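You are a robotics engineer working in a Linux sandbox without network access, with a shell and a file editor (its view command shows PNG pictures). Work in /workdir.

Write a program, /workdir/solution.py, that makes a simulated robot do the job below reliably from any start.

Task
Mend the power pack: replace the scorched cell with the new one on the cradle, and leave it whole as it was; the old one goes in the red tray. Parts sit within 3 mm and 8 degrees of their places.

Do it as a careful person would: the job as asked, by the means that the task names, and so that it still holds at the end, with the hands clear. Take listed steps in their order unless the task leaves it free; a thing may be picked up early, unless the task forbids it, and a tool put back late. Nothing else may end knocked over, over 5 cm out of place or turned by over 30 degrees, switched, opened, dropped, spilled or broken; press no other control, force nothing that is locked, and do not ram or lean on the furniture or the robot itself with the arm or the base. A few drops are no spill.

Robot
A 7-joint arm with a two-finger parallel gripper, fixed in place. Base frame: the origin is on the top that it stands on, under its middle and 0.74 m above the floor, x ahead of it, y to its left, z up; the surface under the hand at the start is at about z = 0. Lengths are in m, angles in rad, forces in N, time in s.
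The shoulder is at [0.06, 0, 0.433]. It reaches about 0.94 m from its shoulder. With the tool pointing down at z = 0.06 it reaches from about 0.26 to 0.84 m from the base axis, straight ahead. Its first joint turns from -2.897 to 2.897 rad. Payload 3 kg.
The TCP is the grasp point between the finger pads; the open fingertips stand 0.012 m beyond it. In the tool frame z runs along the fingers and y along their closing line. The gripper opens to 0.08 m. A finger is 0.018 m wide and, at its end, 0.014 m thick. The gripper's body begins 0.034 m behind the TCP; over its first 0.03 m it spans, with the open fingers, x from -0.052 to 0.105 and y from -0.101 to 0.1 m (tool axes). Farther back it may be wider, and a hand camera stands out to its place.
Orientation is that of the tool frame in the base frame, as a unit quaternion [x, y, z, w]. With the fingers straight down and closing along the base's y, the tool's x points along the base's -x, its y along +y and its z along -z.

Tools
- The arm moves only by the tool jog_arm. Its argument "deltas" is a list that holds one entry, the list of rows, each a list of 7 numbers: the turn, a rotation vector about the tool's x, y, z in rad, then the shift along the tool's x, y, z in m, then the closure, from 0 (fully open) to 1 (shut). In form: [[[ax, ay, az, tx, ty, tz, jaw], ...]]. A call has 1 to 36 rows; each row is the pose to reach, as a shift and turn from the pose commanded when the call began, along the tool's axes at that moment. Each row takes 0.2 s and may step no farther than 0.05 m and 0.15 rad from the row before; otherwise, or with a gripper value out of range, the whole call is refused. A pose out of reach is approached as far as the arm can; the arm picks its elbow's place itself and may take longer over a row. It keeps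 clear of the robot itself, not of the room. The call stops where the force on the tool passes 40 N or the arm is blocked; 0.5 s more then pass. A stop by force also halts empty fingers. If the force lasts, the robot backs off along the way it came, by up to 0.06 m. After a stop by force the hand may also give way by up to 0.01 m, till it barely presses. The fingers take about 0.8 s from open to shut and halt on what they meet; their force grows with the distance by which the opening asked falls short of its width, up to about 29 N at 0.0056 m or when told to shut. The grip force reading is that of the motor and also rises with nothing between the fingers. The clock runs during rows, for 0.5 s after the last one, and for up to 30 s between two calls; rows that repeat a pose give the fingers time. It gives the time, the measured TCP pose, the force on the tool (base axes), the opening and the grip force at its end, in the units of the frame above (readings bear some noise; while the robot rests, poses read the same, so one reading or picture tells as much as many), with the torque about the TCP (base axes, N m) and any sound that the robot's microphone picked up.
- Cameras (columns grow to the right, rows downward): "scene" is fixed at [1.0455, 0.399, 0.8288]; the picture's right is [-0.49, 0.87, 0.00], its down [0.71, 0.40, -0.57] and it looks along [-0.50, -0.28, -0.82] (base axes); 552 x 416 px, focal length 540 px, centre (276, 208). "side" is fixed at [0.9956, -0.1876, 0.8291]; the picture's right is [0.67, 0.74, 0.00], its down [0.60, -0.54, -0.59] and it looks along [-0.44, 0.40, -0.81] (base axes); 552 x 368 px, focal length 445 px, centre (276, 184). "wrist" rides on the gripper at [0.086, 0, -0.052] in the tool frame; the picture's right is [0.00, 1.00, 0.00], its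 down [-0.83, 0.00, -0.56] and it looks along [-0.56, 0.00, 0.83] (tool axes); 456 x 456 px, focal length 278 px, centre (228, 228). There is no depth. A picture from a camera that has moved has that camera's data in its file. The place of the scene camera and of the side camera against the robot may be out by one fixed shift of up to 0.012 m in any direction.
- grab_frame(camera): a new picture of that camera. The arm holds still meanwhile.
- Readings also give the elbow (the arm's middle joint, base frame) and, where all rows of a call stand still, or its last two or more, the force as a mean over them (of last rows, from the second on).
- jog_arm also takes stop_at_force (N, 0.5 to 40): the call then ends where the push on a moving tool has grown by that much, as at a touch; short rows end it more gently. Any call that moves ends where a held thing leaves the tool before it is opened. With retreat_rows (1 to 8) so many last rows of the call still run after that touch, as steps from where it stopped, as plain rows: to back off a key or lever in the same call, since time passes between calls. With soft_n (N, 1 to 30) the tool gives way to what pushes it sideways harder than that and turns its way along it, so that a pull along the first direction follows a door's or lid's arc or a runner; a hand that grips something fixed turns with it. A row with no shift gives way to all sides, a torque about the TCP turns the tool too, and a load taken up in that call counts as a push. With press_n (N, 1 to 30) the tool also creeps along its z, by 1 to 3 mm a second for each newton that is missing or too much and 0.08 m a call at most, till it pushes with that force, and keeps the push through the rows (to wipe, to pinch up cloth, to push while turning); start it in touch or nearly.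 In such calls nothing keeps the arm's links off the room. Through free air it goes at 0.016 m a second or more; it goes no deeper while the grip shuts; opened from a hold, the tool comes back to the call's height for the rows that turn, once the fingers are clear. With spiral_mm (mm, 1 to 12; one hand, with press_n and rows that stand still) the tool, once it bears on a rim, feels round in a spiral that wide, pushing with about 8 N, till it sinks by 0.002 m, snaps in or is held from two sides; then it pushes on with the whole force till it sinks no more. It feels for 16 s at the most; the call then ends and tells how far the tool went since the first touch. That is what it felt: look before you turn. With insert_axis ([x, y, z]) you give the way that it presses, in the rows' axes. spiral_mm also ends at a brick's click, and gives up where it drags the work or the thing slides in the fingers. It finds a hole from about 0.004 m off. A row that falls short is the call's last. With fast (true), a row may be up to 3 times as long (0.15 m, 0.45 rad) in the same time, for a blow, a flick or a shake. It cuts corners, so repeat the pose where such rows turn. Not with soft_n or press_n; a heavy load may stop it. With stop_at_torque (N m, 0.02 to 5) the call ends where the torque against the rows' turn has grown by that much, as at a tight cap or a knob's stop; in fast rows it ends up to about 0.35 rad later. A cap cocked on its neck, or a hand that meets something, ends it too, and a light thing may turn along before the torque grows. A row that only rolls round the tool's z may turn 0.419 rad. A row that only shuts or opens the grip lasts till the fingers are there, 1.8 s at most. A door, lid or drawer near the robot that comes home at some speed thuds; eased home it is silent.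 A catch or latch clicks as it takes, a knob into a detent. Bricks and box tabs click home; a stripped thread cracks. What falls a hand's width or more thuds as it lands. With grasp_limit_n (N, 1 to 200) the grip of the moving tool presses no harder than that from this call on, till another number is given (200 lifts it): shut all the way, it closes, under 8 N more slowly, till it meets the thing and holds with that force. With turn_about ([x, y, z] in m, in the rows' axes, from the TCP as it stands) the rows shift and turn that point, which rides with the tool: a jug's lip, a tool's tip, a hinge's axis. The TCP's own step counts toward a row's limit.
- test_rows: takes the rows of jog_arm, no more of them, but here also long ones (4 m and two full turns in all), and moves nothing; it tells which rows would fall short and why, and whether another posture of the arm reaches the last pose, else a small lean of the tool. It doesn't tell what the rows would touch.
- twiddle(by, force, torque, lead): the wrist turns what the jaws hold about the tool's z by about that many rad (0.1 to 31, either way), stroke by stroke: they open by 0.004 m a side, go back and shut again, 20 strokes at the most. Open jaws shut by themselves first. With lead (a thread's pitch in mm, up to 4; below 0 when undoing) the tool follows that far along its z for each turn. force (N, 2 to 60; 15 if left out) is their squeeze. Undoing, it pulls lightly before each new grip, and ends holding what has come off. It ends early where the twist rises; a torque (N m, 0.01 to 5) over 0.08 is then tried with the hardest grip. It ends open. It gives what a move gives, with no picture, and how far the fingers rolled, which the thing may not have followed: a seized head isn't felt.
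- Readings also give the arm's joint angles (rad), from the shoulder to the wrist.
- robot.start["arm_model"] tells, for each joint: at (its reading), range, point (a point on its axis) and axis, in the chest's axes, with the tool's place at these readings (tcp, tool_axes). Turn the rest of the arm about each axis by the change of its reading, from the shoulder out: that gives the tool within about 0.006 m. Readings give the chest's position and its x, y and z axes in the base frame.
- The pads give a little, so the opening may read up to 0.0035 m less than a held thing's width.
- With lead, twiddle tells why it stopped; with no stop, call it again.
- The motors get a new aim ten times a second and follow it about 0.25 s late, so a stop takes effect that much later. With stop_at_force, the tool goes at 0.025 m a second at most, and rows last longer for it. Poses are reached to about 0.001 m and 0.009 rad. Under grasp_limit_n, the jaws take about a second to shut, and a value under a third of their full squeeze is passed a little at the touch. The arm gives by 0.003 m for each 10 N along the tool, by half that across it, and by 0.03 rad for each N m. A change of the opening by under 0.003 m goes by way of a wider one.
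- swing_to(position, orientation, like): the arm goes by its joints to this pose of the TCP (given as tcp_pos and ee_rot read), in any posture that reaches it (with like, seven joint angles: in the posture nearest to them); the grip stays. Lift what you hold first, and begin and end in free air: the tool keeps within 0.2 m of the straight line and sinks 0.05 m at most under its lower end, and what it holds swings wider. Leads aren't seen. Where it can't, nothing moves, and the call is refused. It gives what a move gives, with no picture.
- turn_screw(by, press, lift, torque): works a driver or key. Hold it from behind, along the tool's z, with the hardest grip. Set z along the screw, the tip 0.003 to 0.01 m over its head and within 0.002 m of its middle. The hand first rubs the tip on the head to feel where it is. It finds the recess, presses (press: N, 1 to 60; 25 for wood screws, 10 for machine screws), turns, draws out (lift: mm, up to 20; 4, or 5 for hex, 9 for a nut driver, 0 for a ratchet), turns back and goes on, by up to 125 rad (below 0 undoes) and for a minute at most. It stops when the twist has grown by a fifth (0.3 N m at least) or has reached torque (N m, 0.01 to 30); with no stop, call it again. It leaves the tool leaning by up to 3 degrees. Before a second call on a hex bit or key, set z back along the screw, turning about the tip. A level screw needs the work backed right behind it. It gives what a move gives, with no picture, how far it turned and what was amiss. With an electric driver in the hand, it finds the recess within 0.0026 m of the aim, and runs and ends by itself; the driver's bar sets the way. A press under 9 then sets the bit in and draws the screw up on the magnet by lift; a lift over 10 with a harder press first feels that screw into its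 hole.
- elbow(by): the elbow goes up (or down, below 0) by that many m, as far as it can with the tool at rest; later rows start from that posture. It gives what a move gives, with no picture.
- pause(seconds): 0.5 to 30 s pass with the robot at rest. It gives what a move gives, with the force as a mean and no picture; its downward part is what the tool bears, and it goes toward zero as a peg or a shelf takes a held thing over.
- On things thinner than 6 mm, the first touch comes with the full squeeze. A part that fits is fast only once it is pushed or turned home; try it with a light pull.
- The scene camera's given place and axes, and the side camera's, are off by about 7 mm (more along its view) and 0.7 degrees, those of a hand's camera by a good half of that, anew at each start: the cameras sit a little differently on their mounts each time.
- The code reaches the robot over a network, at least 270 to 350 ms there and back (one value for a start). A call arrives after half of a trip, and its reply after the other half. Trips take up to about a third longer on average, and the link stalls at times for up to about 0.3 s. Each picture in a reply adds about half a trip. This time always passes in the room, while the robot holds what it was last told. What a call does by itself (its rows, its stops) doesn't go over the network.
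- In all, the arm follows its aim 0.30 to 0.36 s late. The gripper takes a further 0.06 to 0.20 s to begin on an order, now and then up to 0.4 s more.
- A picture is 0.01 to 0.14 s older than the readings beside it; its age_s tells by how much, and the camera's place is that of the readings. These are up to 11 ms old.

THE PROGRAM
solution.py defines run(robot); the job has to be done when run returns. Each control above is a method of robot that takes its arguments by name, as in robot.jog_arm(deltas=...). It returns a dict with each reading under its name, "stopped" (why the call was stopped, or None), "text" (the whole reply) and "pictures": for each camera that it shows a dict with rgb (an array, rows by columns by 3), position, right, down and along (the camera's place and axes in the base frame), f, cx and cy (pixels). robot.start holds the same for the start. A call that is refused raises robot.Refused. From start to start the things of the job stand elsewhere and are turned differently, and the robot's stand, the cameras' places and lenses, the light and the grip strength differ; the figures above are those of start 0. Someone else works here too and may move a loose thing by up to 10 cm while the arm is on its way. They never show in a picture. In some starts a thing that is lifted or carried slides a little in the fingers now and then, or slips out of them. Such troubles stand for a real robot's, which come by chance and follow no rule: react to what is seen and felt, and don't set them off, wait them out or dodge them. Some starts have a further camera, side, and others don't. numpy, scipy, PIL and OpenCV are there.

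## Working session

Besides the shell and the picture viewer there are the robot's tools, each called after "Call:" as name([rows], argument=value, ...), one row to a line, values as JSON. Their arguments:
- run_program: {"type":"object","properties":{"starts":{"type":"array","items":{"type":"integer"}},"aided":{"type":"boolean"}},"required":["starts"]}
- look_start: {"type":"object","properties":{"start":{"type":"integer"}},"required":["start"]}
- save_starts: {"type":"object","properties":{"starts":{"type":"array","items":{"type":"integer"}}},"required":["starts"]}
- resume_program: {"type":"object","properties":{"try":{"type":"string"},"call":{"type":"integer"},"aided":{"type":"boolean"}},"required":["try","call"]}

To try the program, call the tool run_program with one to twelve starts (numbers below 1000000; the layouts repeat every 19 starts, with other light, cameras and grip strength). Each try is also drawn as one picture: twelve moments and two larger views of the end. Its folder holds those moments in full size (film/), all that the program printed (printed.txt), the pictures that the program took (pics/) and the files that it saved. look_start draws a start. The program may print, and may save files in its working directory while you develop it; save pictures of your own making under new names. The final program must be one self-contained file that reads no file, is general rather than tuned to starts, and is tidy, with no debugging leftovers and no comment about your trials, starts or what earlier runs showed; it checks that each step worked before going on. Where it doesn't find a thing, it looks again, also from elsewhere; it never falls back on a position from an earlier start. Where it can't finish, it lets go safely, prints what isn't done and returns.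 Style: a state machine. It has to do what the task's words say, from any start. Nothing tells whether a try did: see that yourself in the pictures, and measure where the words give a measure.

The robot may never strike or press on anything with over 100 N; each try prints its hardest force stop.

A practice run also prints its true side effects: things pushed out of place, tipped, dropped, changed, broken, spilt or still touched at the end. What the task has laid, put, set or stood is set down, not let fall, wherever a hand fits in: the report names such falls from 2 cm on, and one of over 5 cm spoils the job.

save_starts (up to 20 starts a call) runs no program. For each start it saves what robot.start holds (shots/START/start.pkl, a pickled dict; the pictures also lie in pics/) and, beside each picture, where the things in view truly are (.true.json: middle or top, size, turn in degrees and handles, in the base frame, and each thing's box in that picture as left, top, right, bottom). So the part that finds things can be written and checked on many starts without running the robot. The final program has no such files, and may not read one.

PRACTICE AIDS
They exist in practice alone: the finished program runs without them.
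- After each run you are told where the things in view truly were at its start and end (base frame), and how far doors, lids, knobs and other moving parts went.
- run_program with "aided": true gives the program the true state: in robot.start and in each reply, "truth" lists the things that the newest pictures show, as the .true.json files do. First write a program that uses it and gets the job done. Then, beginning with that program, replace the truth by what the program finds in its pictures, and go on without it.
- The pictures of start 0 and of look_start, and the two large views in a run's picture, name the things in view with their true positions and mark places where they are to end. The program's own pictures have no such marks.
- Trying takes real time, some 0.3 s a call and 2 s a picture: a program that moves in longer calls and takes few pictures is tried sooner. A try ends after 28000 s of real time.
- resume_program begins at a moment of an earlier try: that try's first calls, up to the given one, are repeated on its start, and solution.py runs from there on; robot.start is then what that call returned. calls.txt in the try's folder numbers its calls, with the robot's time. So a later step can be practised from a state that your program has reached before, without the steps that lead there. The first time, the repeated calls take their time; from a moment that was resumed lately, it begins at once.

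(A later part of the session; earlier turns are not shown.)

```bash
cd /workdir; ls; wc -l src/*; cat mk.sh; cat dev/inj_base.py; cat lg.sh
```

```text
dev
lg.sh
mk.sh
pics
runs
shots
solution.py
src
start0
   88 src/a_head.py
  150 src/b_models.py
  257 src/c_vision.py
  206 src/d_arm.py
  211 src/e_bench.py
  640 src/f_job.py
  121 src/z_hook.py
 1673 total
#!/bin/sh
# mk.sh [dev]
cd /workdir
if [ "$1" = dev ]; then cat src/[a-z]_*.py > solution.py; else cat src/[a-y]_*.py > solution.py; fi
python3 -m py_compile solution.py && wc -l solution.py; rm -rf __pycache__
def _main(j, r): j.run()
def _drop(j, x, y, z, roll=0, pitch=0, yaw=0):
    """let the held part fall from a pose over the table"""
    arm, b = j.arm, j.bench
    base = b.pack @ pose(x, b.side * y, z, yaw=yaw)
    j.go(base @ DOWN)
    goal = base @ pose(roll=roll) @ pose(pitch=pitch) @ DOWN
    arm.travel(line(arm.aim, goal), True)
    arm.set_fingers(0.075)
    arm.rise(0.04)
    arm.travel(line(arm.aim, raised(base, 0.04) @ DOWN), True)
    arm.set_fingers(0.0)
    j.part.held = inv(arm.tool) @ base
def _slip(j, share):
    """open the fingers at a share of the way"""
    arm, part = j.arm, j.part
    tool = (part.seat if j.goal == 'seat' else j.table_spot(part) if j.goal == 'aside' else j.tray_spot(part)) @ inv(part.held)
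    path = j.bench.route(arm.aim, j.bench.cleared(tool, arm.opening, part), arm.opening, part)
    if share < 0:    # at a distance from the pack's axis
        k = int(np.argmin([abs(abs((inv(j.bench.pack) @ p)[1, 3]) + share) for p in path]))
    else: k = int(share * (len(path) - 1))
    arm.travel(path[:k + 1]); arm.set_fingers(part.width + 0.02); arm.rise(0.015); arm.set_fingers(0.0)
def _inject(plan):
    f = Job.carry
    def carry(self):
        for e in plan:
            if (self.part.name, self.goal) == e[:2]:
                plan.remove(e); print('NOTE inject', e)
                (_drop if len(e) > 3 else _slip)(self, *e[2:])
                if _SAVE: _save(self, 'job.pkl'); print('NOTE saved at call', _L['calls'])
                if _SAVE == 'stop':
                    for v in self.look_round(self.arm.tool @ self.part.held, 0.2) if not setattr(self.part, 'place', self.arm.tool @ self.part.held) and False else (): pass
                    raise RuntimeError('stop')
                raise Trouble('the part left the fingers')
        return f(self)
    Job.carry = carry
_SAVE = None
def _shift(plan):
    """shift the belief about a part (pack frame) just before it is located"""
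    f = Job.locate
    def locate(self):
        for e in plan:
            if (self.part.name, self.goal) == e[:2]:
                plan.remove(e); print('NOTE shift', e)
                t = self.tray if len(e) > 5 else self.part
                t.place = pose(*self.bench.pack[:3, :3] @ (e[2], e[3], 0)) @ t.place @ pose(yaw=e[4])
        return f(self)
    locate.__name__ = 'locate'
    Job.locate = locate
#!/bin/sh
# lg.sh run t0 t1
awk -v a=$2 -v b=$3 '/^ *[0-9]+\.[0-9] c[0-9]+/{t=$1} t>=a&&t<=b' /workdir/runs/$1/log.txt | grep -v "^ *heard" | cut -c1-200
```

```bash
cd /workdir; cat src/a_head.py src/b_models.py
```

```text
"""Mend the power pack: open it, swap the scorched cell for the new one, and close it again.

The hand camera finds each part by fitting a wire model of it to the edges in the pictures, on the
table and again between the fingers. A state machine works through a list of moves (part, goal).

Poses are 4 x 4 matrices. A part's frame has its origin in the part's middle, x along the pack and z
up; a cell's x points to its red end. The pack's frame lies on the table under the pack's middle.
"""
import contextlib
import itertools
import math
from collections import namedtuple

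import cv2
import numpy as np
from numpy.linalg import inv, norm
from scipy.optimize import least_squares
from scipy.spatial.transform import Rotation


# ---------------------------------------------------------------------------------------- geometry

def pose(x=0.0, y=0.0, z=0.0, roll=0.0, pitch=0.0, yaw=0.0):
    """A shift, and a turn given as a rotation vector."""
    matrix = np.eye(4)
    matrix[:3, :3] = cv2.Rodrigues(np.array([roll, pitch, yaw], float))[0]
    matrix[:3, 3] = x, y, z
    return matrix


def frame_of(origin, axes):
    """The pose with this origin and these x, y and z axes."""
    return pose(*origin, *Rotation.from_matrix(np.transpose(axes)).as_rotvec())


def vector(matrix):
    """The six numbers that pose() makes this matrix from."""
    return np.r_[matrix[:3, 3], Rotation.from_matrix(matrix[:3, :3]).as_rotvec()]


def apply(matrix, points):
    return np.asarray(points) @ matrix[:3, :3].T + matrix[:3, 3]


def raised(matrix, by):
    return pose(z=by) @ matrix


def at_height(matrix, z):
    return raised(matrix, z - matrix[2, 3])


def heading(matrix):
    """The direction of a frame's x axis on the table."""
    return math.atan2(matrix[1, 0], matrix[0, 0])


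def level(matrix):
    """The upright frame with the same place and heading."""
    return pose(*matrix[:3, 3], yaw=heading(matrix))


def wrap(angle):
    return (angle + math.pi) % (2 * math.pi) - math.pi


def blend(start, end, share):
    """The pose that lies this share of the straight way from start to end."""
    return start @ pose(*share * vector(inv(start) @ end))


def corners(low, high):
    return np.array(list(itertools.product(*zip(low, high))))


def lattice(low, high, step):
    """Points that fill a box, its faces included."""
    spans = [np.linspace(a, b, math.ceil((b - a) / step) + 1) for a, b in zip(low, high)]
    return np.stack(np.meshgrid(*spans, indexing='ij'), -1).reshape(-1, 3)


def ramp(value, zero, one):
    return np.clip((value - zero) / (one - zero), 0, 1)


X_AXIS = np.array([1.0, 0, 0])
DOWN = pose(roll=math.pi)       # the tool in the frame of an upright part that it holds
HALF_TURN = pose(yaw=math.pi)


# ------------------------------------------------------------------------------------- wire models

# How much a pixel looks like a material, from its log brightness and its log red-to-blue and
# green-to-magenta ratios, all three less those of the table.
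MATERIALS = {
    'table': lambda light, warm, green: (ramp(warm, -0.075, -0.045) * ramp(warm, 0.22, 0.15)
                                         * ramp(abs(green), 0.07, 0.04) * ramp(light, -1.4, -1.1)),
    'black': lambda light, warm, green: (ramp(light, -0.55, -0.9) * ramp(abs(warm + 0.2), 0.4, 0.25)
                                         * ramp(abs(green), 0.25, 0.15)),
    'steel': lambda light, warm, green: (ramp(warm, -0.05, -0.12) * ramp(warm, -0.4, -0.3)
                                         * ramp(light, -1.1, -0.7) * ramp(abs(green), 0.2, 0.1)),
    'cream': lambda light, warm, green: (ramp(warm, -0.03, -0.08) * ramp(warm, -0.21, -0.16)
                                         * ramp(light, -0.8, -0.4)),
    'blue': lambda light, warm, green: ramp(warm, -0.45, -0.7) * ramp(green, -0.25, -0.15),
    'green': lambda light, warm, green: ramp(green, 0.12, 0.3),
    'purple': lambda light, warm, green: ramp(green, -0.14, -0.24) * ramp(warm, 0.0, -0.2),
    'red': lambda light, warm, green: ramp(green, -0.15, -0.28) * ramp(warm, 0.2, 0.45),
    'any': lambda light, warm, green: np.ones_like(light),
}

Box = namedtuple('Box', 'low high material')
EDGE = np.dtype([('point', 'f8', 3), ('span', 'f8', 3), ('faces', 'f8', (2, 3)), ('crease', '?'),
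                 ('material', 'U6')])


def box(x, y, z, material='any'):
    """A box from its ranges in mm; a single number is a half width about zero."""
    ranges = np.array([(-r, r) if np.isscalar(r) else sorted(r) for r in (x, y, z)]) / 1000
    return Box(ranges[:, 0], ranges[:, 1], material)


def box_edges(solid, others):
    """Samples on a box's edges, but not where another box of the same material goes on flush."""
    unit, edges = np.eye(3), []
    for axis, sides in itertools.product(range(3), itertools.product((-1, 1), repeat=2)):
        faces = [side * unit[(axis + 1 + i) % 3] for i, side in enumerate(sides)]
        corner = np.where(faces[0] + faces[1] > 0, solid.high, solid.low)
        length = solid.high[axis] - solid.low[axis]
        count = int(min(length / 0.0025, 12 + length / 0.008))
        for step in range(count):
            point = corner + unit[axis] * length * (0.05 + 0.9 * (step + 0.5) / count)
            beside = point + 1e-4 * np.outer((1, -1), faces[0] - faces[1])
            if not any(((beside > o.low) & (beside < o.high)).all(1).any()
                       for o in others if o.material == solid.material):
                edges.append((point, unit[axis] * length / count, faces, solid.material != 'black',
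                              solid.material))
    return edges


def outward(angle):
    return np.array([0, math.cos(angle), math.sin(angle)])


def rod_edges(start, end, radius, material):
    """Samples on the outline of a rod along x, from sizes in mm."""
    half = math.pi / 24
    return [((x * X_AXIS + radius * outward(angle)) / 1000, 0.003 * X_AXIS,
             (outward(angle - half), outward(angle + half)), False, material)
            for angle in np.arange(24) * 2 * half
            for x in np.linspace(start + 2, end - 2, round((end - start) / 3.3))]


def ring_edges(x, radius, kind):
    """Samples on a circle round x, from sizes in mm: a rod's rounded end, a band on it, or a disc."""
    edges, cap = [], math.copysign(1, x) * X_AXIS
    for angle in np.arange(24) * math.pi / 12:
        out = outward(angle)
        faces = {'end': (out, cap), 'band': (out, out), 'disc': (cap, cap)}[kind]
        edges.append(((x * X_AXIS + radius * out) / 1000, radius * math.pi / 12000 * np.cross(X_AXIS, out),
                      faces, kind != 'end', 'any'))
    return edges


def placed(frame, edges):
    turn = frame[:3, :3].T
    return [(apply(frame, point), span @ turn, np.array(faces) @ turn, *rest)
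            for point, span, faces, *rest in edges]


class Shape:
    """Edge samples to look for in a picture, and the boxes that hide what lies behind them."""

    def __init__(self, boxes, edges=(), cores=()):
        self.boxes = [*boxes, *cores]
        self.edges = np.array([e for b in boxes for e in box_edges(b, boxes)] + list(edges), EDGE)
        self.low = self.edges['point'].min(0)
        self.high = self.edges['point'].max(0)
        self.hull = list(boxes) or [Box(self.low, self.high, 'any')]
        self.corners = corners(self.low, self.high)

    def buries(self, points, depth):
        """Which points lie at least this deep inside it."""
        return np.any([((points > b.low + depth) & (points < b.high - depth)).all(1) for b in self.boxes], 0)


def hidden(eye, points, boxes):
    """Which points a box hides from the eye."""
    result = np.zeros(len(points), bool)
    ray = points - eye + 1e-12
    for solid in boxes:
        first, second = (solid.low + 2e-4 - eye) / ray, (solid.high - 2e-4 - eye) / ray
        enter, leave = np.minimum(first, second).max(1), np.maximum(first, second).min(1)
        result |= (enter < leave) & (enter < 1) & (leave > 0)
    return result


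def finger_boxes(opening):
    """The fingers in the tool's frame."""
    half = opening * 500
    return [b for side in (-1, 1) for b in (
        box(11, (side * (half + 0.5), side * (half + 18)), (-13, 13)),
        box(11, (side * (half + 7), side * (half + 30)), (-28, -4)),
        box(17, (side * (half + 3), side * (half + 36)), (-50, -24)))]


def cell_shape(wrapper):
    rings = ((-32.7, 9.4, 'end'), (30.9, 9.4, 'end'), (20, 9.4, 'band'), (30.5, 9.4, 'band'),
             (-33.2, 7, 'disc'), (32.4, 4.1, 'disc'))
    return Shape([], rod_edges(-32, 20, 9.4, wrapper) + rod_edges(20, 30.5, 9.4, 'red')
                 + [edge for ring in rings for edge in ring_edges(*ring)], cores=[box((-32, 30), 6.3, 6.3)])


def board_boxes(floor):
    """The green board with its connector, chips and solder pads, lying at this height in mm."""
    top = floor + 1.8
    return [box(55, 8, (floor, top), 'green'), box(13, 7, (top, floor + 10), 'black'),
            *[box((end * near, end * far), half, (top, top + height), material)
              for end in (-1, 1) for near, far, half, height, material in (
                  (22, 30, 4, 1.2, 'black'), (37.2, 43.2, 4, 1.2, 'black'), (47.6, 53.6, 5, 0.5, 'any'))]]


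HOLDER_BOXES = [box(185, 37.5, (0, 12), 'steel'), box(166, 24, (12, 15), 'black'),
                box((160, 180), 15, (15, 20), 'blue'), box((-160, -180), 15, (15, 20), 'blue')]
SCREW_HEADS = [edge for x in (-0.172, 0.172)
               for edge in placed(pose(x, pitch=-math.pi / 2), ring_edges(24.5, 5, 'disc'))]
HOLDER = Shape(HOLDER_BOXES, SCREW_HEADS)
CLOSED_PACK = Shape(HOLDER_BOXES + [box(151, 20, (15, 49), 'black')], SCREW_HEADS)
COVER = Shape([box(151, 20, 17, 'black')])
CLIP = Shape([box(9, 14.5, (10.3, 11.5), 'steel'), box(9, (13.3, 14.5), (-11.5, 10.3), 'steel'),
              box(9, (-13.3, -14.5), (-11.5, 10.3), 'steel')])
BARE_RETAINER = Shape([box(147, 12.25, 4.5, 'cream')] + [
    box((end * 56, end * 58), (side * 3, side * 10.5), (4.5, 8)) for end in (-1, 1) for side in (-1, 1)])
RETAINER = Shape(BARE_RETAINER.boxes + board_boxes(4.5))
BOARD = Shape(board_boxes(-5))
BAYS = Shape([box(149, 10, (15, 33))])
STAND = Shape([box((-225, 132), (-140, 220), (75, 100))])      # the plate that the arm stands on
TRAY = Shape([box(70, 60, (0, 22), 'red')])
NEW_CELL, OLD_CELL = cell_shape('purple'), cell_shape('any')
```

```bash
cd /workdir; cat src/c_vision.py src/d_arm.py
```

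```text
# ------------------------------------------------------------------------------------------ vision

RANDOM = np.random.default_rng(0)
HAND_CAMERA = pose(0.0864, 0, -0.052, pitch=-0.5973) @ pose(yaw=math.pi / 2)    # in the tool's frame


class Camera:
    """What is learnt about a camera: how it sits on its mount, and the table's colour in it."""

    def __init__(self):
        self.mount = np.eye(4)
        self.table = None

    def table_tone(self, tone, relearn):
        """The table is the warmest of the common pale colours; its brightness drifts with exposure."""
        pixels = tone[::3, ::3].reshape(-1, 3)
        pixels = pixels[pixels[:, 0] > 4.1]
        if relearn or self.table is None:
            pale = pixels[abs(pixels[:, 2] - 0.05) < 0.07]
            tints = np.arange(-0.2, 0.6, 0.01)
            counts = (abs(pale[:, 1, None] - tints) < 0.025).sum(0)
            tint = max(t for i, t in enumerate(tints)
                       if counts[i] >= max(counts[max(0, i - 5):i + 6].max(), 0.25 * counts.max()))
            near = pale[abs(pale[:, 1] - tint) < 0.03]
            self.table = np.median(near, 0) if len(near) else np.array([4.9, 0.2, 0.05])
        near = pixels[(abs(pixels[:, 1:] - self.table[1:]) < 0.04).all(1)]
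        if len(near) > 1000:
            self.table[0] = np.median(near[:, 0])
        return self.table


class View:
    """One picture. With an opening it is the hand camera's, and the fingers hide a part of it."""

    def __init__(self, picture, camera, opening=None, relearn=False):
        self.camera, self.opening = camera, opening
        self.given = frame_of(picture['position'], [picture[axis] for axis in ('right', 'down', 'along')])
        self.tool = self.given @ inv(HAND_CAMERA)
        self.focal, self.centre = picture['f'], np.array([picture['cx'], picture['cy']]) - 0.5
        rgb = cv2.GaussianBlur(np.asarray(picture['rgb'], 'f4'), (0, 0), 0.7)
        opponents = np.array([[1 / 3, 1, -0.5], [1 / 3, 0, 1], [1 / 3, -1, -0.5]], 'f4')
        self.contrast = rgb @ opponents * np.float32([1, 1.5, 1.5])
        tone = np.log(rgb + 6) @ opponents
        self.tone = (tone - camera.table_tone(tone, relearn)).astype('f4')
        self.size = np.array(rgb.shape[1::-1])
        self.likenesses = {}

    @property
    def eye(self):
        return self.given @ self.camera.mount

    def likeness(self, material):
        if material not in self.likenesses:
            self.likenesses[material] = MATERIALS[material](*cv2.split(self.tone))
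        return self.likenesses[material]

    def clutter(self, gap):
        """Where there is more than plain table: another colour or a sharp edge, with small gaps filled in."""
        light = self.contrast[..., 0]
        edges = ramp(cv2.morphologyEx(light, cv2.MORPH_GRADIENT, np.ones((3, 3))) / (light + 40), 0.12, 0.18)
        return cv2.morphologyEx(np.maximum(1 - self.likeness('table'), edges), cv2.MORPH_CLOSE, np.ones((gap, gap)))

    def project(self, points, eye=None):
        local = apply(inv(self.eye if eye is None else eye), points)
        return local[..., :2] / np.maximum(local[..., 2:], 1e-4) * self.focal + self.centre

    def shows(self, points):
        """Which points lie in the picture and not behind a finger."""
        pixels = self.project(points)
        inside = ((pixels > 3) & (pixels < self.size - 4)).all(1)
        if self.opening is not None:
            to_tool = inv(self.tool)
            inside[inside] = ~hidden((to_tool @ self.eye)[:3, 3], apply(to_tool, points[inside]),
                                     finger_boxes(self.opening))
        return inside

    def read(self, image, points):
        """An image's values at points in the room; NaN where the picture doesn't show them."""
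        column, row = np.clip(self.project(points).round(), 0, self.size - 1).astype(int).T
        return np.where(self.shows(points), image[row, column], np.nan)


def sample(image, pixels):
    flat = pixels.reshape(len(pixels), -1, 2).astype('f4')
    values = cv2.remap(image, flat, None, cv2.INTER_LINEAR, borderMode=cv2.BORDER_REPLICATE)
    return values.reshape(pixels.shape[:-1] + image.shape[2:])


def visible_edges(view, shape, place, blockers):
    eye = (inv(place) @ view.eye)[:3, 3]
    rays = eye - shape.edges['point']
    facing = np.einsum('nfk,nk->nf', shape.edges['faces'], rays) > 0
    edges = shape.edges[(facing[:, 0] != facing[:, 1]) | (facing.all(1) & shape.edges['crease'])]
    points = apply(place, edges['point'])
    clear = view.shows(points) & ~hidden(eye, edges['point'], shape.boxes)
    for other, where in blockers:
        to_other = inv(where)
        clear &= ~hidden((to_other @ view.eye)[:3, 3], apply(to_other, points), other.boxes)
    return edges[clear]


def edge_candidates(view, edges, pixels, normals, reach, keep=8):
    """The strongest steps of colour on lines across the edges: their offsets and weights."""
    offsets = np.arange(-reach - 1.5, reach + 1.6, 0.5)
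    lines = pixels[:, None] + offsets[:, None] * normals[:, None]
    sideways = np.linspace(-2, 2, 5)[:, None] * (normals[:, ::-1] * (1, -1))[:, None]
    profile = sample(view.contrast, lines[:, :, None] + sideways[:, None]).mean(2)
    step = norm(profile[:, 4:] - profile[:, :-4], axis=2)
    before, middle, after = step[:, :-2], step[:, 1:-1], step[:, 2:]
    strength = middle / (profile[:, 3:-3, 0] + 40)
    weights = ramp(strength, 0.02, 0.06) * strength / (strength + 0.06)
    weights *= (middle > before) & (middle >= after)
    for material in np.unique(edges['material']):
        rows = edges['material'] == material
        inward = lines[rows, 3:-3] - 2 * normals[rows, None]
        weights[rows] *= 0.35 + 0.65 * sample(view.likeness(material), inward)
    peaks = offsets[3:-3] + 0.25 * (before - after) / np.minimum(before - 2 * middle + after, -1e-6)
    best = np.argsort(-weights, 1)[:, :keep]
    return np.take_along_axis(peaks, best, 1), np.take_along_axis(weights, best, 1)


def best_offset(slopes, peaks, weights, shares):
    """Anneal a swarm of corrections towards the one that lays the most samples on edges."""
    swarm = RANDOM.uniform(-1, 1, (5000, slopes.shape[1])).astype('f4')
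    swarm[0] = 0
    travel = norm(slopes, axis=1)
    reach = math.ceil(abs(peaks[weights > 0]).max(initial=0)) + 4
    offsets = np.arange(-reach, reach + 0.1, 0.5, dtype='f4')
    for scale in (1 / 8, 1 / 14, 1 / 24, 1 / 40):
        slack = np.maximum(travel * scale, 1.0)[:, None, None]
        fits = (weights[:, None] * np.exp(-0.5 * ((offsets[:, None] - peaks[:, None]) / slack) ** 2))
        fits = (fits.max(2) * shares[:, None]).astype('f4')
        columns = np.clip(swarm @ slopes.T.astype('f4') * 2 + 2 * reach + 0.5, 0, 4 * reach).astype(int)
        scores = fits[np.arange(len(fits)), columns].sum(1) - 0.3 * (swarm ** 2).sum(1)
        elite = swarm[np.argsort(-scores)[:40]]
        kin = np.repeat(elite, 40, 0) + RANDOM.normal(0, 1.2 * scale, (1600, slopes.shape[1]))
        kin[np.arange(0, 1600, 4), RANDOM.integers(0, slopes.shape[1], 400)] = RANDOM.uniform(-1, 1, 400)
        swarm = np.vstack([elite, kin]).astype('f4')
    return elite[0].astype(float)


Fit = namedtuple('Fit', 'pose support mount')


def align(views, shape, guess, spread, blockers=(), axes=None):
    """Move a shape from the guess until its edges lie on those in the views.

    spread limits the shift and turn along the axes (the shape's own if none are given); six more
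    numbers free the camera's mount as well. support is the share of the edges that were found.
    """
    spread = np.r_[spread, np.zeros(12 - len(spread))]
    basis = np.diag(spread)[spread > 0]
    axes = guess if axes is None else axes
    state, support = np.zeros(len(basis)), 0.0

    def arrange(values):
        shift = values @ basis
        return axes @ pose(*shift[:6]) @ inv(axes) @ guess, pose(*shift[6:])

    for wide in (True, False, False):
        place, mount = arrange(state)
        nudged = [arrange(state + 0.01 * unit) for unit in np.eye(len(basis))]
        found = []
        for view in views:
            edges = visible_edges(view, shape, place, blockers)
            if not len(edges):
                continue

            def draw(points, where=place, seat=mount):
                return view.project(apply(where, points), view.eye @ seat)

            pixels = draw(edges['point'])
            spans = (draw(edges['point'] + 0.01 * edges['span']) - pixels) * 100
            lengths = norm(spans, axis=1) + 1e-9
            normals = spans[:, ::-1] * (1, -1) / lengths[:, None]
            outward = draw(edges['point'] + 1e-4 * edges['faces'].sum(1)) - pixels
            normals[(outward * normals).sum(1) < 0] *= -1
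            slopes = np.column_stack([((draw(edges['point'], *other) - pixels) * normals).sum(1) * 100
                                      for other in nudged])
            reach = int(np.clip(1.2 * norm(slopes, axis=1).max(), 5, 70)) if wide else 5
            found.append((slopes, *edge_candidates(view, edges, pixels, normals, reach),
                          np.minimum(lengths / 6, 1)))
        if sum(len(f[0]) for f in found) < 10:
            return Fit(guess, 0.0, np.eye(4))
        slopes, peaks, weights, shares = (np.concatenate(column) for column in zip(*found))
        step = best_offset(slopes, peaks, weights, shares) if wide else np.zeros(len(basis))
        rows = np.arange(len(peaks))
        for slack in (2.0, 1.5, 1.0, 1.0, 1.0):
            pull = weights * np.exp(-0.5 * ((peaks - (slopes @ step)[:, None]) / slack) ** 2)
            match = pull.argmax(1)
            weighted = slopes.T * pull[rows, match] * shares
            step = np.linalg.solve(weighted @ slopes + np.eye(len(step)),
                                   weighted @ peaks[rows, match] - state)
        state = state + step
        support = shares @ ramp(pull[rows, match], 0.1, 0.4) / shares.sum()
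    place, mount = arrange(state)
    return Fit(place, support, mount)


class Ground:
    """A square map of the table, about a frame's origin and along its axes."""

    def __init__(self, frame, reach, step):
        self.frame, self.step = at_height(level(frame), 0), step
        self.half = round(reach / step)
        ticks = np.arange(-self.half, self.half + 1) * step
        self.shape = len(ticks), len(ticks)
        x, y = np.meshgrid(ticks, ticks)
        self.points = apply(self.frame, np.c_[x.ravel(), y.ravel(), np.zeros(x.size)])

    def evidence(self, views, material, height):
        """How much each place at this height looks like the material, on average over the views."""
        layers = np.array([v.read(v.likeness(material), self.points + (0, 0, height)) for v in views])
        return (np.nansum(layers, 0) / np.maximum(np.isfinite(layers).sum(0), 1)).reshape(self.shape)

    def covered(self, views, gap):
        """How surely each place is hidden by something in all the views that show it."""
        layers = np.array([v.read(v.clutter(gap), self.points + (0, 0, 0.006)) for v in views])
        return np.nan_to_num(np.fmin.reduce(layers) * (np.isfinite(layers).sum(0) > 1)).reshape(self.shape)

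    def cells(self, points):
        cells = apply(inv(self.frame), points)[:, :2] / self.step + self.half
        return np.clip(cells.round(), 0, 2 * self.half).astype(int).T

    def lookup(self, layer, points):
        column, row = self.cells(points)
        return layer[row, column]

    def rectangles(self, inside, outside, size, gap, count=1):
        """The best (score, pose) of rectangles filled with one map and ringed, past a gap, by another."""
        def sums(image, length, width):
            kernel = tuple(2 * round(side / self.step / 2) + 1 for side in (length, width))
            return cv2.boxFilter(image, -1, kernel, normalize=False), kernel[0] * kernel[1]

        length, width = size
        rim = 2 * gap + max(0.016, 3 * self.step)
        best, turns = np.zeros(self.shape, 'f4'), np.zeros(self.shape)
        for turn in np.arange(0, 180, np.clip(30 * width / length, 3, 15)):
            rotate = cv2.getRotationMatrix2D((self.half, self.half), turn, 1)
            core, area = sums(cv2.warpAffine(inside.astype('f4'), rotate, self.shape), length, width)
            around = cv2.warpAffine(outside.astype('f4'), rotate, self.shape)
            inner, inner_area = sums(around, length + 2 * gap, width + 2 * gap)
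            outer, outer_area = sums(around, length + rim, width + rim)
            score = core / area * (outer - inner) / (outer_area - inner_area)
            score = cv2.warpAffine(score, cv2.invertAffineTransform(rotate), self.shape)
            turns[score > best] = math.radians(turn)
            best = np.maximum(best, score)
        results = []
        for _ in range(count):
            row, column = np.unravel_index(best.argmax(), self.shape)
            spot = pose((column - self.half) * self.step, (row - self.half) * self.step,
                        yaw=turns[row, column])
            results.append((float(best[row, column]), self.frame @ spot))
            cv2.circle(best, (int(column), int(row)), round(max(width, length / 3) / self.step), 0, -1)
        return results


# --------------------------------------------------------------------------------------------- arm

SHOULDER = np.array([0.06, 0.0])
FULL_OPENING = 0.08
PLAIN_POSTURE = np.array([0, -0.25, 0, 2.5, 0, 0.89, 0])      # joint angles, with the hand high and down


class Trouble(Exception):
    """Something is not where, or not as, it was believed to be."""


class Failure(Exception):
    """The job cannot be finished."""


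def radius(place):
    return norm(place[:2, 3] - SHOULDER)


def azimuth(place):
    return math.atan2(*(place[:2, 3] - SHOULDER)[::-1])


def tilt(matrix):
    """The angle between a frame's z axis and the vertical, up or down."""
    return math.acos(min(abs(matrix[2, 2]), 1))


def split(tool):
    """A tool pose as place, lean, and the heading that the last joint reaches without wrapping round."""
    hinge = np.cross((0, 0, -1), tool[:3, 2])
    lean = hinge / max(norm(hinge), 1e-9) * math.acos(np.clip(-tool[2, 2], -1, 1))
    middle = azimuth(tool) + 1.25 * math.pi
    return np.r_[tool[:3, 3], lean[:2], middle + wrap(heading(pose(0, 0, 0, *-lean) @ tool) - middle)]


def join(values):
    return pose(*values[:5]) @ pose(yaw=values[5]) @ DOWN


def wrist_turn(tool):
    """How far the last joint stands from the middle of its range, in the plain posture."""
    return split(tool)[5] - azimuth(tool) - 1.25 * math.pi


def wrist_allows(tool):
    """Whether the hand may be turned so. Near the base, a wide turn would roll the forearm over."""
    return -2.76 < wrist_turn(tool) < np.interp(radius(tool), (0.3, 0.5), (0.6, 2.76))


def slack(tool):
    """How far the elbow and the wrist stand from their limits, in metres at the hand."""
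    lean = math.asin(tool[:2, 2] @ (tool[:2, 3] - SHOULDER) / radius(tool))
    out = radius(tool) - 0.207 * math.sin(lean) - 0.088 * math.cos(lean)
    down = 0.433 - tool[2, 3] + 0.207 * tool[2, 2] + 0.088 * math.sin(lean)
    span = math.hypot(out, down)
    forearm = math.atan2(out, down) - math.acos(min((span ** 2 + 0.0476) / (0.786 * span), 1)) - 0.212
    return min(span - 0.212, 0.714 - span, 0.2 * (forearm - lean + 0.576), out)


def within_reach(tool):
    """The pose itself, or the nearest one farther out or in that the arm reaches."""
    away = np.array([math.cos(azimuth(tool)), math.sin(azimuth(tool))])
    shifted = (pose(*shift * away) @ tool for shift in sorted(np.arange(-40, 41) * 0.005, key=abs))
    return next((place for place in shifted if slack(place) > 0), tool)


def line(start, end, step=0.04):
    """Tool poses in short steps from start, which is left out, to end."""
    first, last = split(start), split(end)
    count = math.ceil(max(norm((last - first)[:3]) / step, norm((last - first)[3:]) / 0.13, 1))
    return [join(values) for values in np.linspace(first, last, count + 1)[1:]]


def hand_points(opening):
    """Points on the underside of the hand, its camera and its fingers, in the tool's frame."""
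    half = opening / 2
    solids = [((-0.035, -0.09, -0.034), (0.035, 0.09, -0.034)),
              ((-0.052, -0.101, -0.043), (0.052, 0.101, -0.043)),
              ((0.04, -0.05, -0.034), (0.105, 0.05, -0.034)),
              ((-0.06, -0.06, -0.16), (0.06, 0.06, -0.16)),
              ((-0.011, half + 0.03, -0.012), (0.011, half + 0.03, -0.012)),
              ((-0.009, half, 0.012), (0.009, half + 0.014, 0.012))]
    points = np.vstack([lattice(low, high, 0.012) for low, high in solids])
    return np.unique(np.vstack([points, points * (1, -1, 1)]), axis=0)


class Arm:
    """The robot's calls in terms of tool poses, all in the frame that the hand camera reports."""

    def __init__(self, robot):
        self.robot, self.camera = robot, Camera()
        self.offsets = []           # the camera's account of the tool's place less the readings'
        self.sounds = ''
        self.opening = FULL_OPENING if robot.start['width'] > 0.075 else robot.start['width']
        self.note(robot.start)
        self.aim = self.tool
        self.first_view = self.view(robot.start['pictures']['wrist'])

    def note(self, reply):
        self.reading, self.width = np.array(reply['tcp_pos']), reply['width']
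        self.tool = pose(*self.reading + (np.mean(self.offsets, 0) if self.offsets else 0))
        self.tool[:3, :3] = Rotation.from_quat(reply['ee_rot']).as_matrix()
        self.joints, self.stopped = np.array(reply['joint angles']), reply['stopped']
        self.sounds += str(reply.get('heard') or '')

    def view(self, picture, relearn=False):
        view = View(picture, self.camera, self.width, relearn)
        self.offsets.append(view.tool[:3, 3] - self.reading)
        self.tool = view.tool
        return view

    def look(self, relearn=False):
        return self.view(self.robot.grab_frame(camera='wrist')['pictures']['wrist'], relearn)

    def rows(self, path):
        closure = 1 - self.opening / FULL_OPENING
        steps = [vector(inv(self.aim) @ place).tolist() for place in path]
        return [[step[3:] + step[:3] + [closure] for step in steps]]

    def follow(self, path, **options):
        """Run through the poses. True if the run ended early."""
        for first in range(0, len(path), 20):
            part = line(self.aim, path[first], 0.045) + path[first + 1:first + 20]
            self.note(self.robot.jog_arm(deltas=self.rows(part), **options))
            miss = vector(inv(part[-1]) @ self.tool)
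            miss = max(norm(miss[:3]), 0.13 * norm(miss[3:]))
            self.aim = self.tool if self.stopped or miss > 0.004 else blend(part[-1], self.tool, 0.3)
            if 'left the tool' in (self.stopped or ''):
                raise Trouble('the part left the fingers')
            if self.stopped or miss > 0.025:
                return True
        return False

    def travel(self, path, roughly=False):
        """Run through free air, and come to rest at the last pose, or roughly: as near as the arm gets."""
        if self.follow(path + path[-1:]) and (self.stopped or not roughly):
            raise Trouble('the arm did not get through')

    def rise(self, by):
        self.follow(line(self.aim, within_reach(raised(self.aim, by)), 0.02))

    def tool_at(self, joints):
        """The tool's pose at these joint angles."""
        model, tool = self.robot.start['arm_model'], pose(*self.robot.start['chest position'])
        for angle, at, point, axis in zip(joints, model['at'], model['point'], model['axis']):
            tool = tool @ pose(*point, *np.multiply(axis, angle - at)) @ inv(pose(*point))
        return tool @ frame_of(model['tcp'], model['tool_axes'])

    def bent(self, wanted, point):
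        """Joint angles near the wanted ones that have the tool about upright and near a point."""
        def errors(joints):
            tool = self.tool_at(joints)
            return np.r_[(tool[:3, 3] - point) * (4, 4, 12), 1.5 * tool[:2, 2], joints - wanted]

        low, high = np.transpose(self.robot.start['arm_model']['range']) + [[0.03], [-0.03]]
        return least_squares(errors, np.clip(wanted, low, high), bounds=(low, high), ftol=1e-3).x

    def untwist(self, towards):
        """If the arm is far from its plain posture, lead its joints back, high and towards a free place."""
        upper_arm, forearm, wrist = self.joints[2::2]
        if abs(upper_arm) < 1.2 and abs(forearm) < 1.5 and abs(wrist + wrist_turn(self.tool) + 0.8) < 2.5:
            return
        if self.aim[2, 3] < 0.1:
            self.rise(0.12 - self.aim[2, 3])
        start, here, home = self.joints, self.reading, PLAIN_POSTURE + azimuth(towards) * np.eye(7)[0]
        way = self.tool_at(home)[:3, 3] - here
        for share in np.linspace(0, 1, 9)[1:]:
            joints = self.bent(start + (home - start) * share, here + way * (share, share, min(2 * share, 1)))
            tool = self.tool_at(joints)
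            with contextlib.suppress(self.robot.Refused):
                self.note(self.robot.swing_to(position=tool[:3, 3].tolist(), like=joints.tolist(),
                                              orientation=Rotation.from_matrix(tool[:3, :3]).as_quat().tolist()))
                self.aim = self.tool
                if self.stopped:
                    raise Trouble('the arm was stopped in its swing')

    def feel(self, goal, force, step=0.01):
        """Go slowly and straight towards the goal. True if it met something on the way."""
        return self.follow(line(self.aim, goal, step), stop_at_force=force)

    def settle(self, goal, within, tries=4):
        """Close in on a nearby pose until the tool is within so many metres of it, and square."""
        for _ in range(tries):
            miss = vector(inv(goal) @ self.tool)
            if abs(miss * (1, 1, 0.3, 0.03, 0.06, 0.12)).max() < within or self.feel(goal, 8):
                break

    def set_fingers(self, opening, **options):
        self.opening = opening
        self.follow([self.aim] * 3, **options)

    def reaches(self, *goals):
        """Whether the arm gets to these poses, one after the other."""
        if not all(wrist_allows(goal) and slack(goal) > 0 for goal in goals):
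            return False
        if all(slack(goal) > 0.015 and radius(goal) > 0.33 and tilt(goal) < 0.35 for goal in goals):
            return True
        way = [within_reach(tool) for tool in line(self.aim, raised(goals[0], 0.05), 0.2)]
        try:
            reply = self.robot.test_rows(deltas=self.rows([*way[len(way) // 2::4], *goals]))
        except self.robot.Refused:
            return False
        return not reply.get('would fall short')
```

```bash
cd /workdir; cat src/e_bench.py
```

```text
# ------------------------------------------------------------------------------------------- bench

class Thing:
    """Something on the bench, and where it was last seen."""

    def __init__(self, name, shape, place=None):
        self.name, self.shape, self.place = name, shape, place


# How each kind of part is handled. It is gripped across its y, where the fingers read its width, with
# the TCP over its middle by rise. faces are the ways in which it can lie, the best first. It goes
# into its seat in stages, pausing at the given heights.
Kind = namedtuple('Kind', 'name shape material width rise faces stages snaps')
UPRIGHT, ON_END, UPSIDE_DOWN = np.eye(4), pose(pitch=-math.pi / 2), pose(pitch=math.pi)
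BAR_FACES = (UPRIGHT, pose(roll=math.pi / 2), DOWN)
CLIP_FACES = (UPRIGHT, ON_END, ON_END @ pose(yaw=math.pi / 2), UPSIDE_DOWN)
KINDS = {kind.name: kind for kind in (
    Kind('cover', COVER, 'black', 0.0396, 0.006, BAR_FACES, (0.007,), True),
    Kind('clip', CLIP, 'steel', 0.0285, 0.0075, CLIP_FACES, (0.024, 0.012, 0.006), True),
    Kind('board', BOARD, 'green', 0.0155, 0.0075, BAR_FACES, (0.007,), False),
    Kind('retainer', RETAINER, 'cream', 0.0233, 0.0083, BAR_FACES, (0.009,), False),
    Kind('new cell', NEW_CELL, 'purple', 0.0174, 0.0075, (UPRIGHT,), (0.02,), False),
    Kind('scorched cell', OLD_CELL, 'red', 0.0174, 0.0075, (UPRIGHT,), (), False))}
ROOM = 0.018                # how much wider than a part the fingers open
LEANS = (-0.42, 0.85)       # how far the hand can pitch with its fingertips on the table


class Part(Thing):
    """A thing that the hand moves. seat is its pose in the pack, spot its first choice on the table."""

    def __init__(self, name, seat, spot, at='seat'):
        self.kind = KINDS[name]
        super().__init__(name, self.kind.shape, seat)
        self.seat, self.spot = seat, spot
        self.at = at                # 'seat', 'aside', 'tray', or None if it is in no proper place
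        self.face = UPRIGHT         # the way in which it lies
        self.held = None            # its pose in the tool's frame while it is held
        self.poor_holds = []        # such poses that were tried in vain
        self.leads = []             # places to look at if it is not known just how it lies
        self.is_cell, self.is_bar = name.endswith('cell'), self.kind.faces is BAR_FACES

    def points(self):
        return lattice(self.shape.low, self.shape.high, 0.012)

    def extent(self, lying):
        """The low and the high corner of the room that it takes up when it is turned this way."""
        turned = apply(lying, self.shape.corners)
        return turned.min(0), turned.max(0)

    def waist(self, lying):
        """The corners of the boxes that make up its middle, when it is turned this way."""
        return apply(lying, np.vstack([corners(b.low, b.high) for b in self.shape.hull if b.low[0] < 0 < b.high[0]]))

    def span(self, face):
        """What the fingers read when they hold it across the y of this face."""
        return self.kind.width if abs(face[1, 1]) > 0.5 else np.ptp(self.waist(face)[:, 1]) - 0.0004

    @property
    def width(self):
        return self.span(self.face)

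    def laying(self, held):
        """The best face that the hand can lay it on with this hold: its rank, and the turn to let go in.

        The turn may fall short of the face by as much as the part will then topple by itself.
        """
        for rank, face in enumerate(self.kind.faces):
            for variant in (face, HALF_TURN @ face @ HALF_TURN):
                up = held[:3, :3] @ variant[2, :3]
                needed = math.atan2(up[0], -up[2])
                pitch = np.clip(needed, *LEANS)
                if math.hypot(needed - pitch, up[1]) < 0.45:
                    turn = DOWN @ pose(pitch=pitch) @ pose(0, 0, 0, *vector(held)[3:])
                    return rank, pose(yaw=-heading(turn @ inv(variant))) @ turn
        return len(self.kind.faces), DOWN @ pose(0, 0, 0, *vector(held)[3:])

    def tipping(self, place):
        """How a fingertip on its upper left edge rolls a bar over: the tool's way, and the bar's new pose."""
        frame = at_height(level(place), 0)
        _, edge, top = self.waist(inv(frame) @ place).max(0)
        lap = 0.003 + 0.125 * top
        way = [(edge - lap + (top + 0.001) * math.sin(angle), top * math.cos(angle) + 0.002 * math.sin(angle))
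               for angle in np.linspace(0, 1.3, 16)]
        way += [(way[-1][0] + clear, way[-1][1]) for clear in (0.003, 0.006, 0.01, 0.016)]
        hinge = frame @ pose(0, edge)
        return ([frame @ pose(0, y - self.kind.width / 2 - ROOM / 2, z + 0.012) @ DOWN for y, z in way],
                hinge @ pose(roll=-math.pi / 2) @ inv(hinge) @ place)


class Bench:
    """The pack's surroundings: where the table is bare, and what the hand has to keep clear of."""

    def __init__(self, pack, views):
        self.pack, self.things = pack, []
        self.ground = ground = Ground(pack, 0.6, 0.01)
        self.bare = ground.evidence(views, 'table', 0) > 0.5
        strip = lattice((-0.2, 0.1, 0), (0.1, 0.3, 0), 0.01)
        room = {side: ground.lookup(self.bare, apply(pack, strip * (1, side, 1))).mean()
                for side in (-1, 1)}
        self.side = max(room, key=room.get)
        self.tall = self.carve(views)
        free_side = self.side * apply(inv(pack), ground.points)[:, 1] > -0.06
        under_arm = norm(ground.points[:, :2] - SHOULDER, axis=1) < 0.22
        self.tall[(free_side | under_arm).reshape(ground.shape)] = 0

    def carve(self, views):
        """Bounds on the height of things: the air is free where a view sees the table through it."""
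        heights = np.full(len(self.ground.points), 0.3, 'f4')
        for view in views:
            flat = sum(view.likeness(material) for material in ('table', 'red', 'blue', 'purple'))
            flat = cv2.erode(cv2.medianBlur(flat, 5), np.ones((3, 3)))
            for height in np.arange(0, 0.3, 0.01):
                free = view.read(flat, self.ground.points + (0, 0, height)) > 0.6
                heights[free] = np.minimum(heights[free], height)
        return cv2.morphologyEx(heights.reshape(self.ground.shape), cv2.MORPH_CLOSE, np.ones((3, 3)))

    def admit(self, tool, opening):
        """Take note that the hand has room at this pose."""
        points = apply(tool, hand_points(opening))
        column, row = self.ground.cells(points)
        bounds = np.full(self.tall.shape, 1, 'f4')
        np.minimum.at(bounds, (row, column), np.maximum(points[:, 2] - 0.007, 0))
        self.tall = np.minimum(self.tall, cv2.erode(bounds, np.ones((3, 3))))

    def tops(self, points, margin, skip=()):
        """The height of whatever stands within a margin of each point."""
        tops = self.ground.lookup(self.tall, points).astype(float)
        for thing in self.things:
            if thing in skip or thing.place is None:
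                continue
            upright = at_height(level(thing.place), 0)
            local = apply(inv(upright), points)[:, :2]
            for solid in thing.shape.hull:
                box_corners = apply(inv(upright) @ thing.place, corners(solid.low, solid.high))
                low, high = box_corners.min(0), box_corners.max(0)
                over = ((local > low[:2] - margin) & (local < high[:2] + margin)).all(1)
                tops[over] = np.maximum(tops[over], high[2])
        return tops

    def depths(self, tools, body, margin, skip=(), floor=0.0):
        """How far points that ride with the tool reach into things, at each of the tool's poses."""
        points = np.vstack([apply(tool, body) for tool in tools])
        tops = self.tops(points, margin, skip)
        depths = np.where(tops > max(floor, 0), tops, floor) - points[:, 2]
        return depths.reshape(len(tools), -1).max(1)

    def lifts(self, tools, opening, load=None):
        """How much higher each tool pose has to be for the hand and its load to pass freely."""
        body = hand_points(opening)
        if load:
            body = np.vstack([body, apply(load.held, load.points())])
        return np.maximum(self.depths(tools, body, 0.012, [load], 0.014) + 0.006, 0)

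    def cleared(self, tool, opening, load=None):
        """The nearest pose over this one that is free and in reach."""
        for _ in range(2):
            tool = within_reach(raised(tool, self.lifts([tool], opening, load)[0]))
        return tool

    def aside(self, tool, x):
        """The tool moved, without turning, to this x on the pack's free side."""
        moved = tool.copy()
        moved[:2, 3] = apply(self.pack, (x, self.side * 0.06, 0))[:2]
        return moved

    def route(self, start, goal, opening, load=None):
        """The lowest free way, direct or by the free side, that rises and sinks only once."""
        here, there = (apply(inv(self.pack), end[:3, 3])[0] for end in (start, goal))
        turn = [self.aside(start, there), self.aside(goal, there)]
        ways = []
        for detour in ([], turn, [self.aside(start, here), *turn]):
            if not all(wrist_allows(stop) and slack(stop) > 0 for stop in detour):
                continue
            stops = [start, *detour, goal]
            path = [start] + [within_reach(tool) for leg in zip(stops, stops[1:])
                              for tool in line(*leg, 0.02 if load else 0.04)]
            needs = np.array([tool[2, 3] for tool in path]) + self.lifts(path, opening, load)
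            needs = np.max([needs, np.r_[needs[1:], 0], np.r_[0, needs[:-1]]], 0)
            heights = np.minimum(np.maximum.accumulate(needs), np.maximum.accumulate(needs[::-1])[::-1])
            ways.append((heights.max() + 0.001 * len(path), [*map(at_height, path, heights)]))
        path = min(ways, key=lambda way: way[0])[1]
        stops = [start, *map(within_reach, [path[0], *path, path[-1]]), goal]
        return [tool for leg in zip(stops, stops[1:]) for tool in line(*leg, 0.045)]

    def is_free(self, part, place, margin):
        """Whether the table is bare under a part at this place, and for a margin round it."""
        frame = at_height(level(place @ inv(part.face)), 0)
        outline = apply(inv(frame) @ place, part.shape.corners)[:, :2]
        points = apply(frame, lattice((*outline.min(0) - margin, 0), (*outline.max(0) + margin, 0), 0.01))
        return self.ground.lookup(self.bare, points).mean() > 0.97 and not self.tops(points, 0, [part]).any()

    def rolls(self, part, place, margin):
        """The ways with room to roll a fallen bar towards upright: the tool's poses, and the bar's new one."""
        hand, rolls = hand_points(part.kind.width + ROOM), []
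        for flip, turn in itertools.product((UPRIGHT, HALF_TURN), repeat=2):
            way, tipped = part.tipping(place @ flip)
            ends = [way[0] @ turn, way[-1] @ turn]
            if (tipped[2, 2] > place[2, 2] + 0.5 and all(wrist_allows(end) and slack(end) > 0.005 for end in ends)
                    and self.is_free(part, tipped, margin) and self.depths(ends, hand, margin / 2, [part], -1).max() < 0):
                rolls.append(([tool @ turn for tool in way], tipped @ flip))
        return sorted(rolls, key=lambda roll: abs(wrist_turn(roll[0][0]) + 0.8))

    def spots(self, part, lying, shun):
        """Poses on the free side for a part turned this way: the best first, those that crowd a place last."""
        low, high = part.extent(lying)
        shunned = apply(inv(self.pack), shun[:3, 3])[:2] * (1, self.side)
        for x, y, _ in sorted(lattice((-0.24, 0.06, 0), (0.16, 0.3, 0), 0.01), key=lambda point: (
                (abs(point[:2] - shunned) < high[:2] + 0.065).all(), norm(point[:2] - part.spot))):
            yield self.pack @ pose(x, self.side * y, -low[2]) @ lying
```

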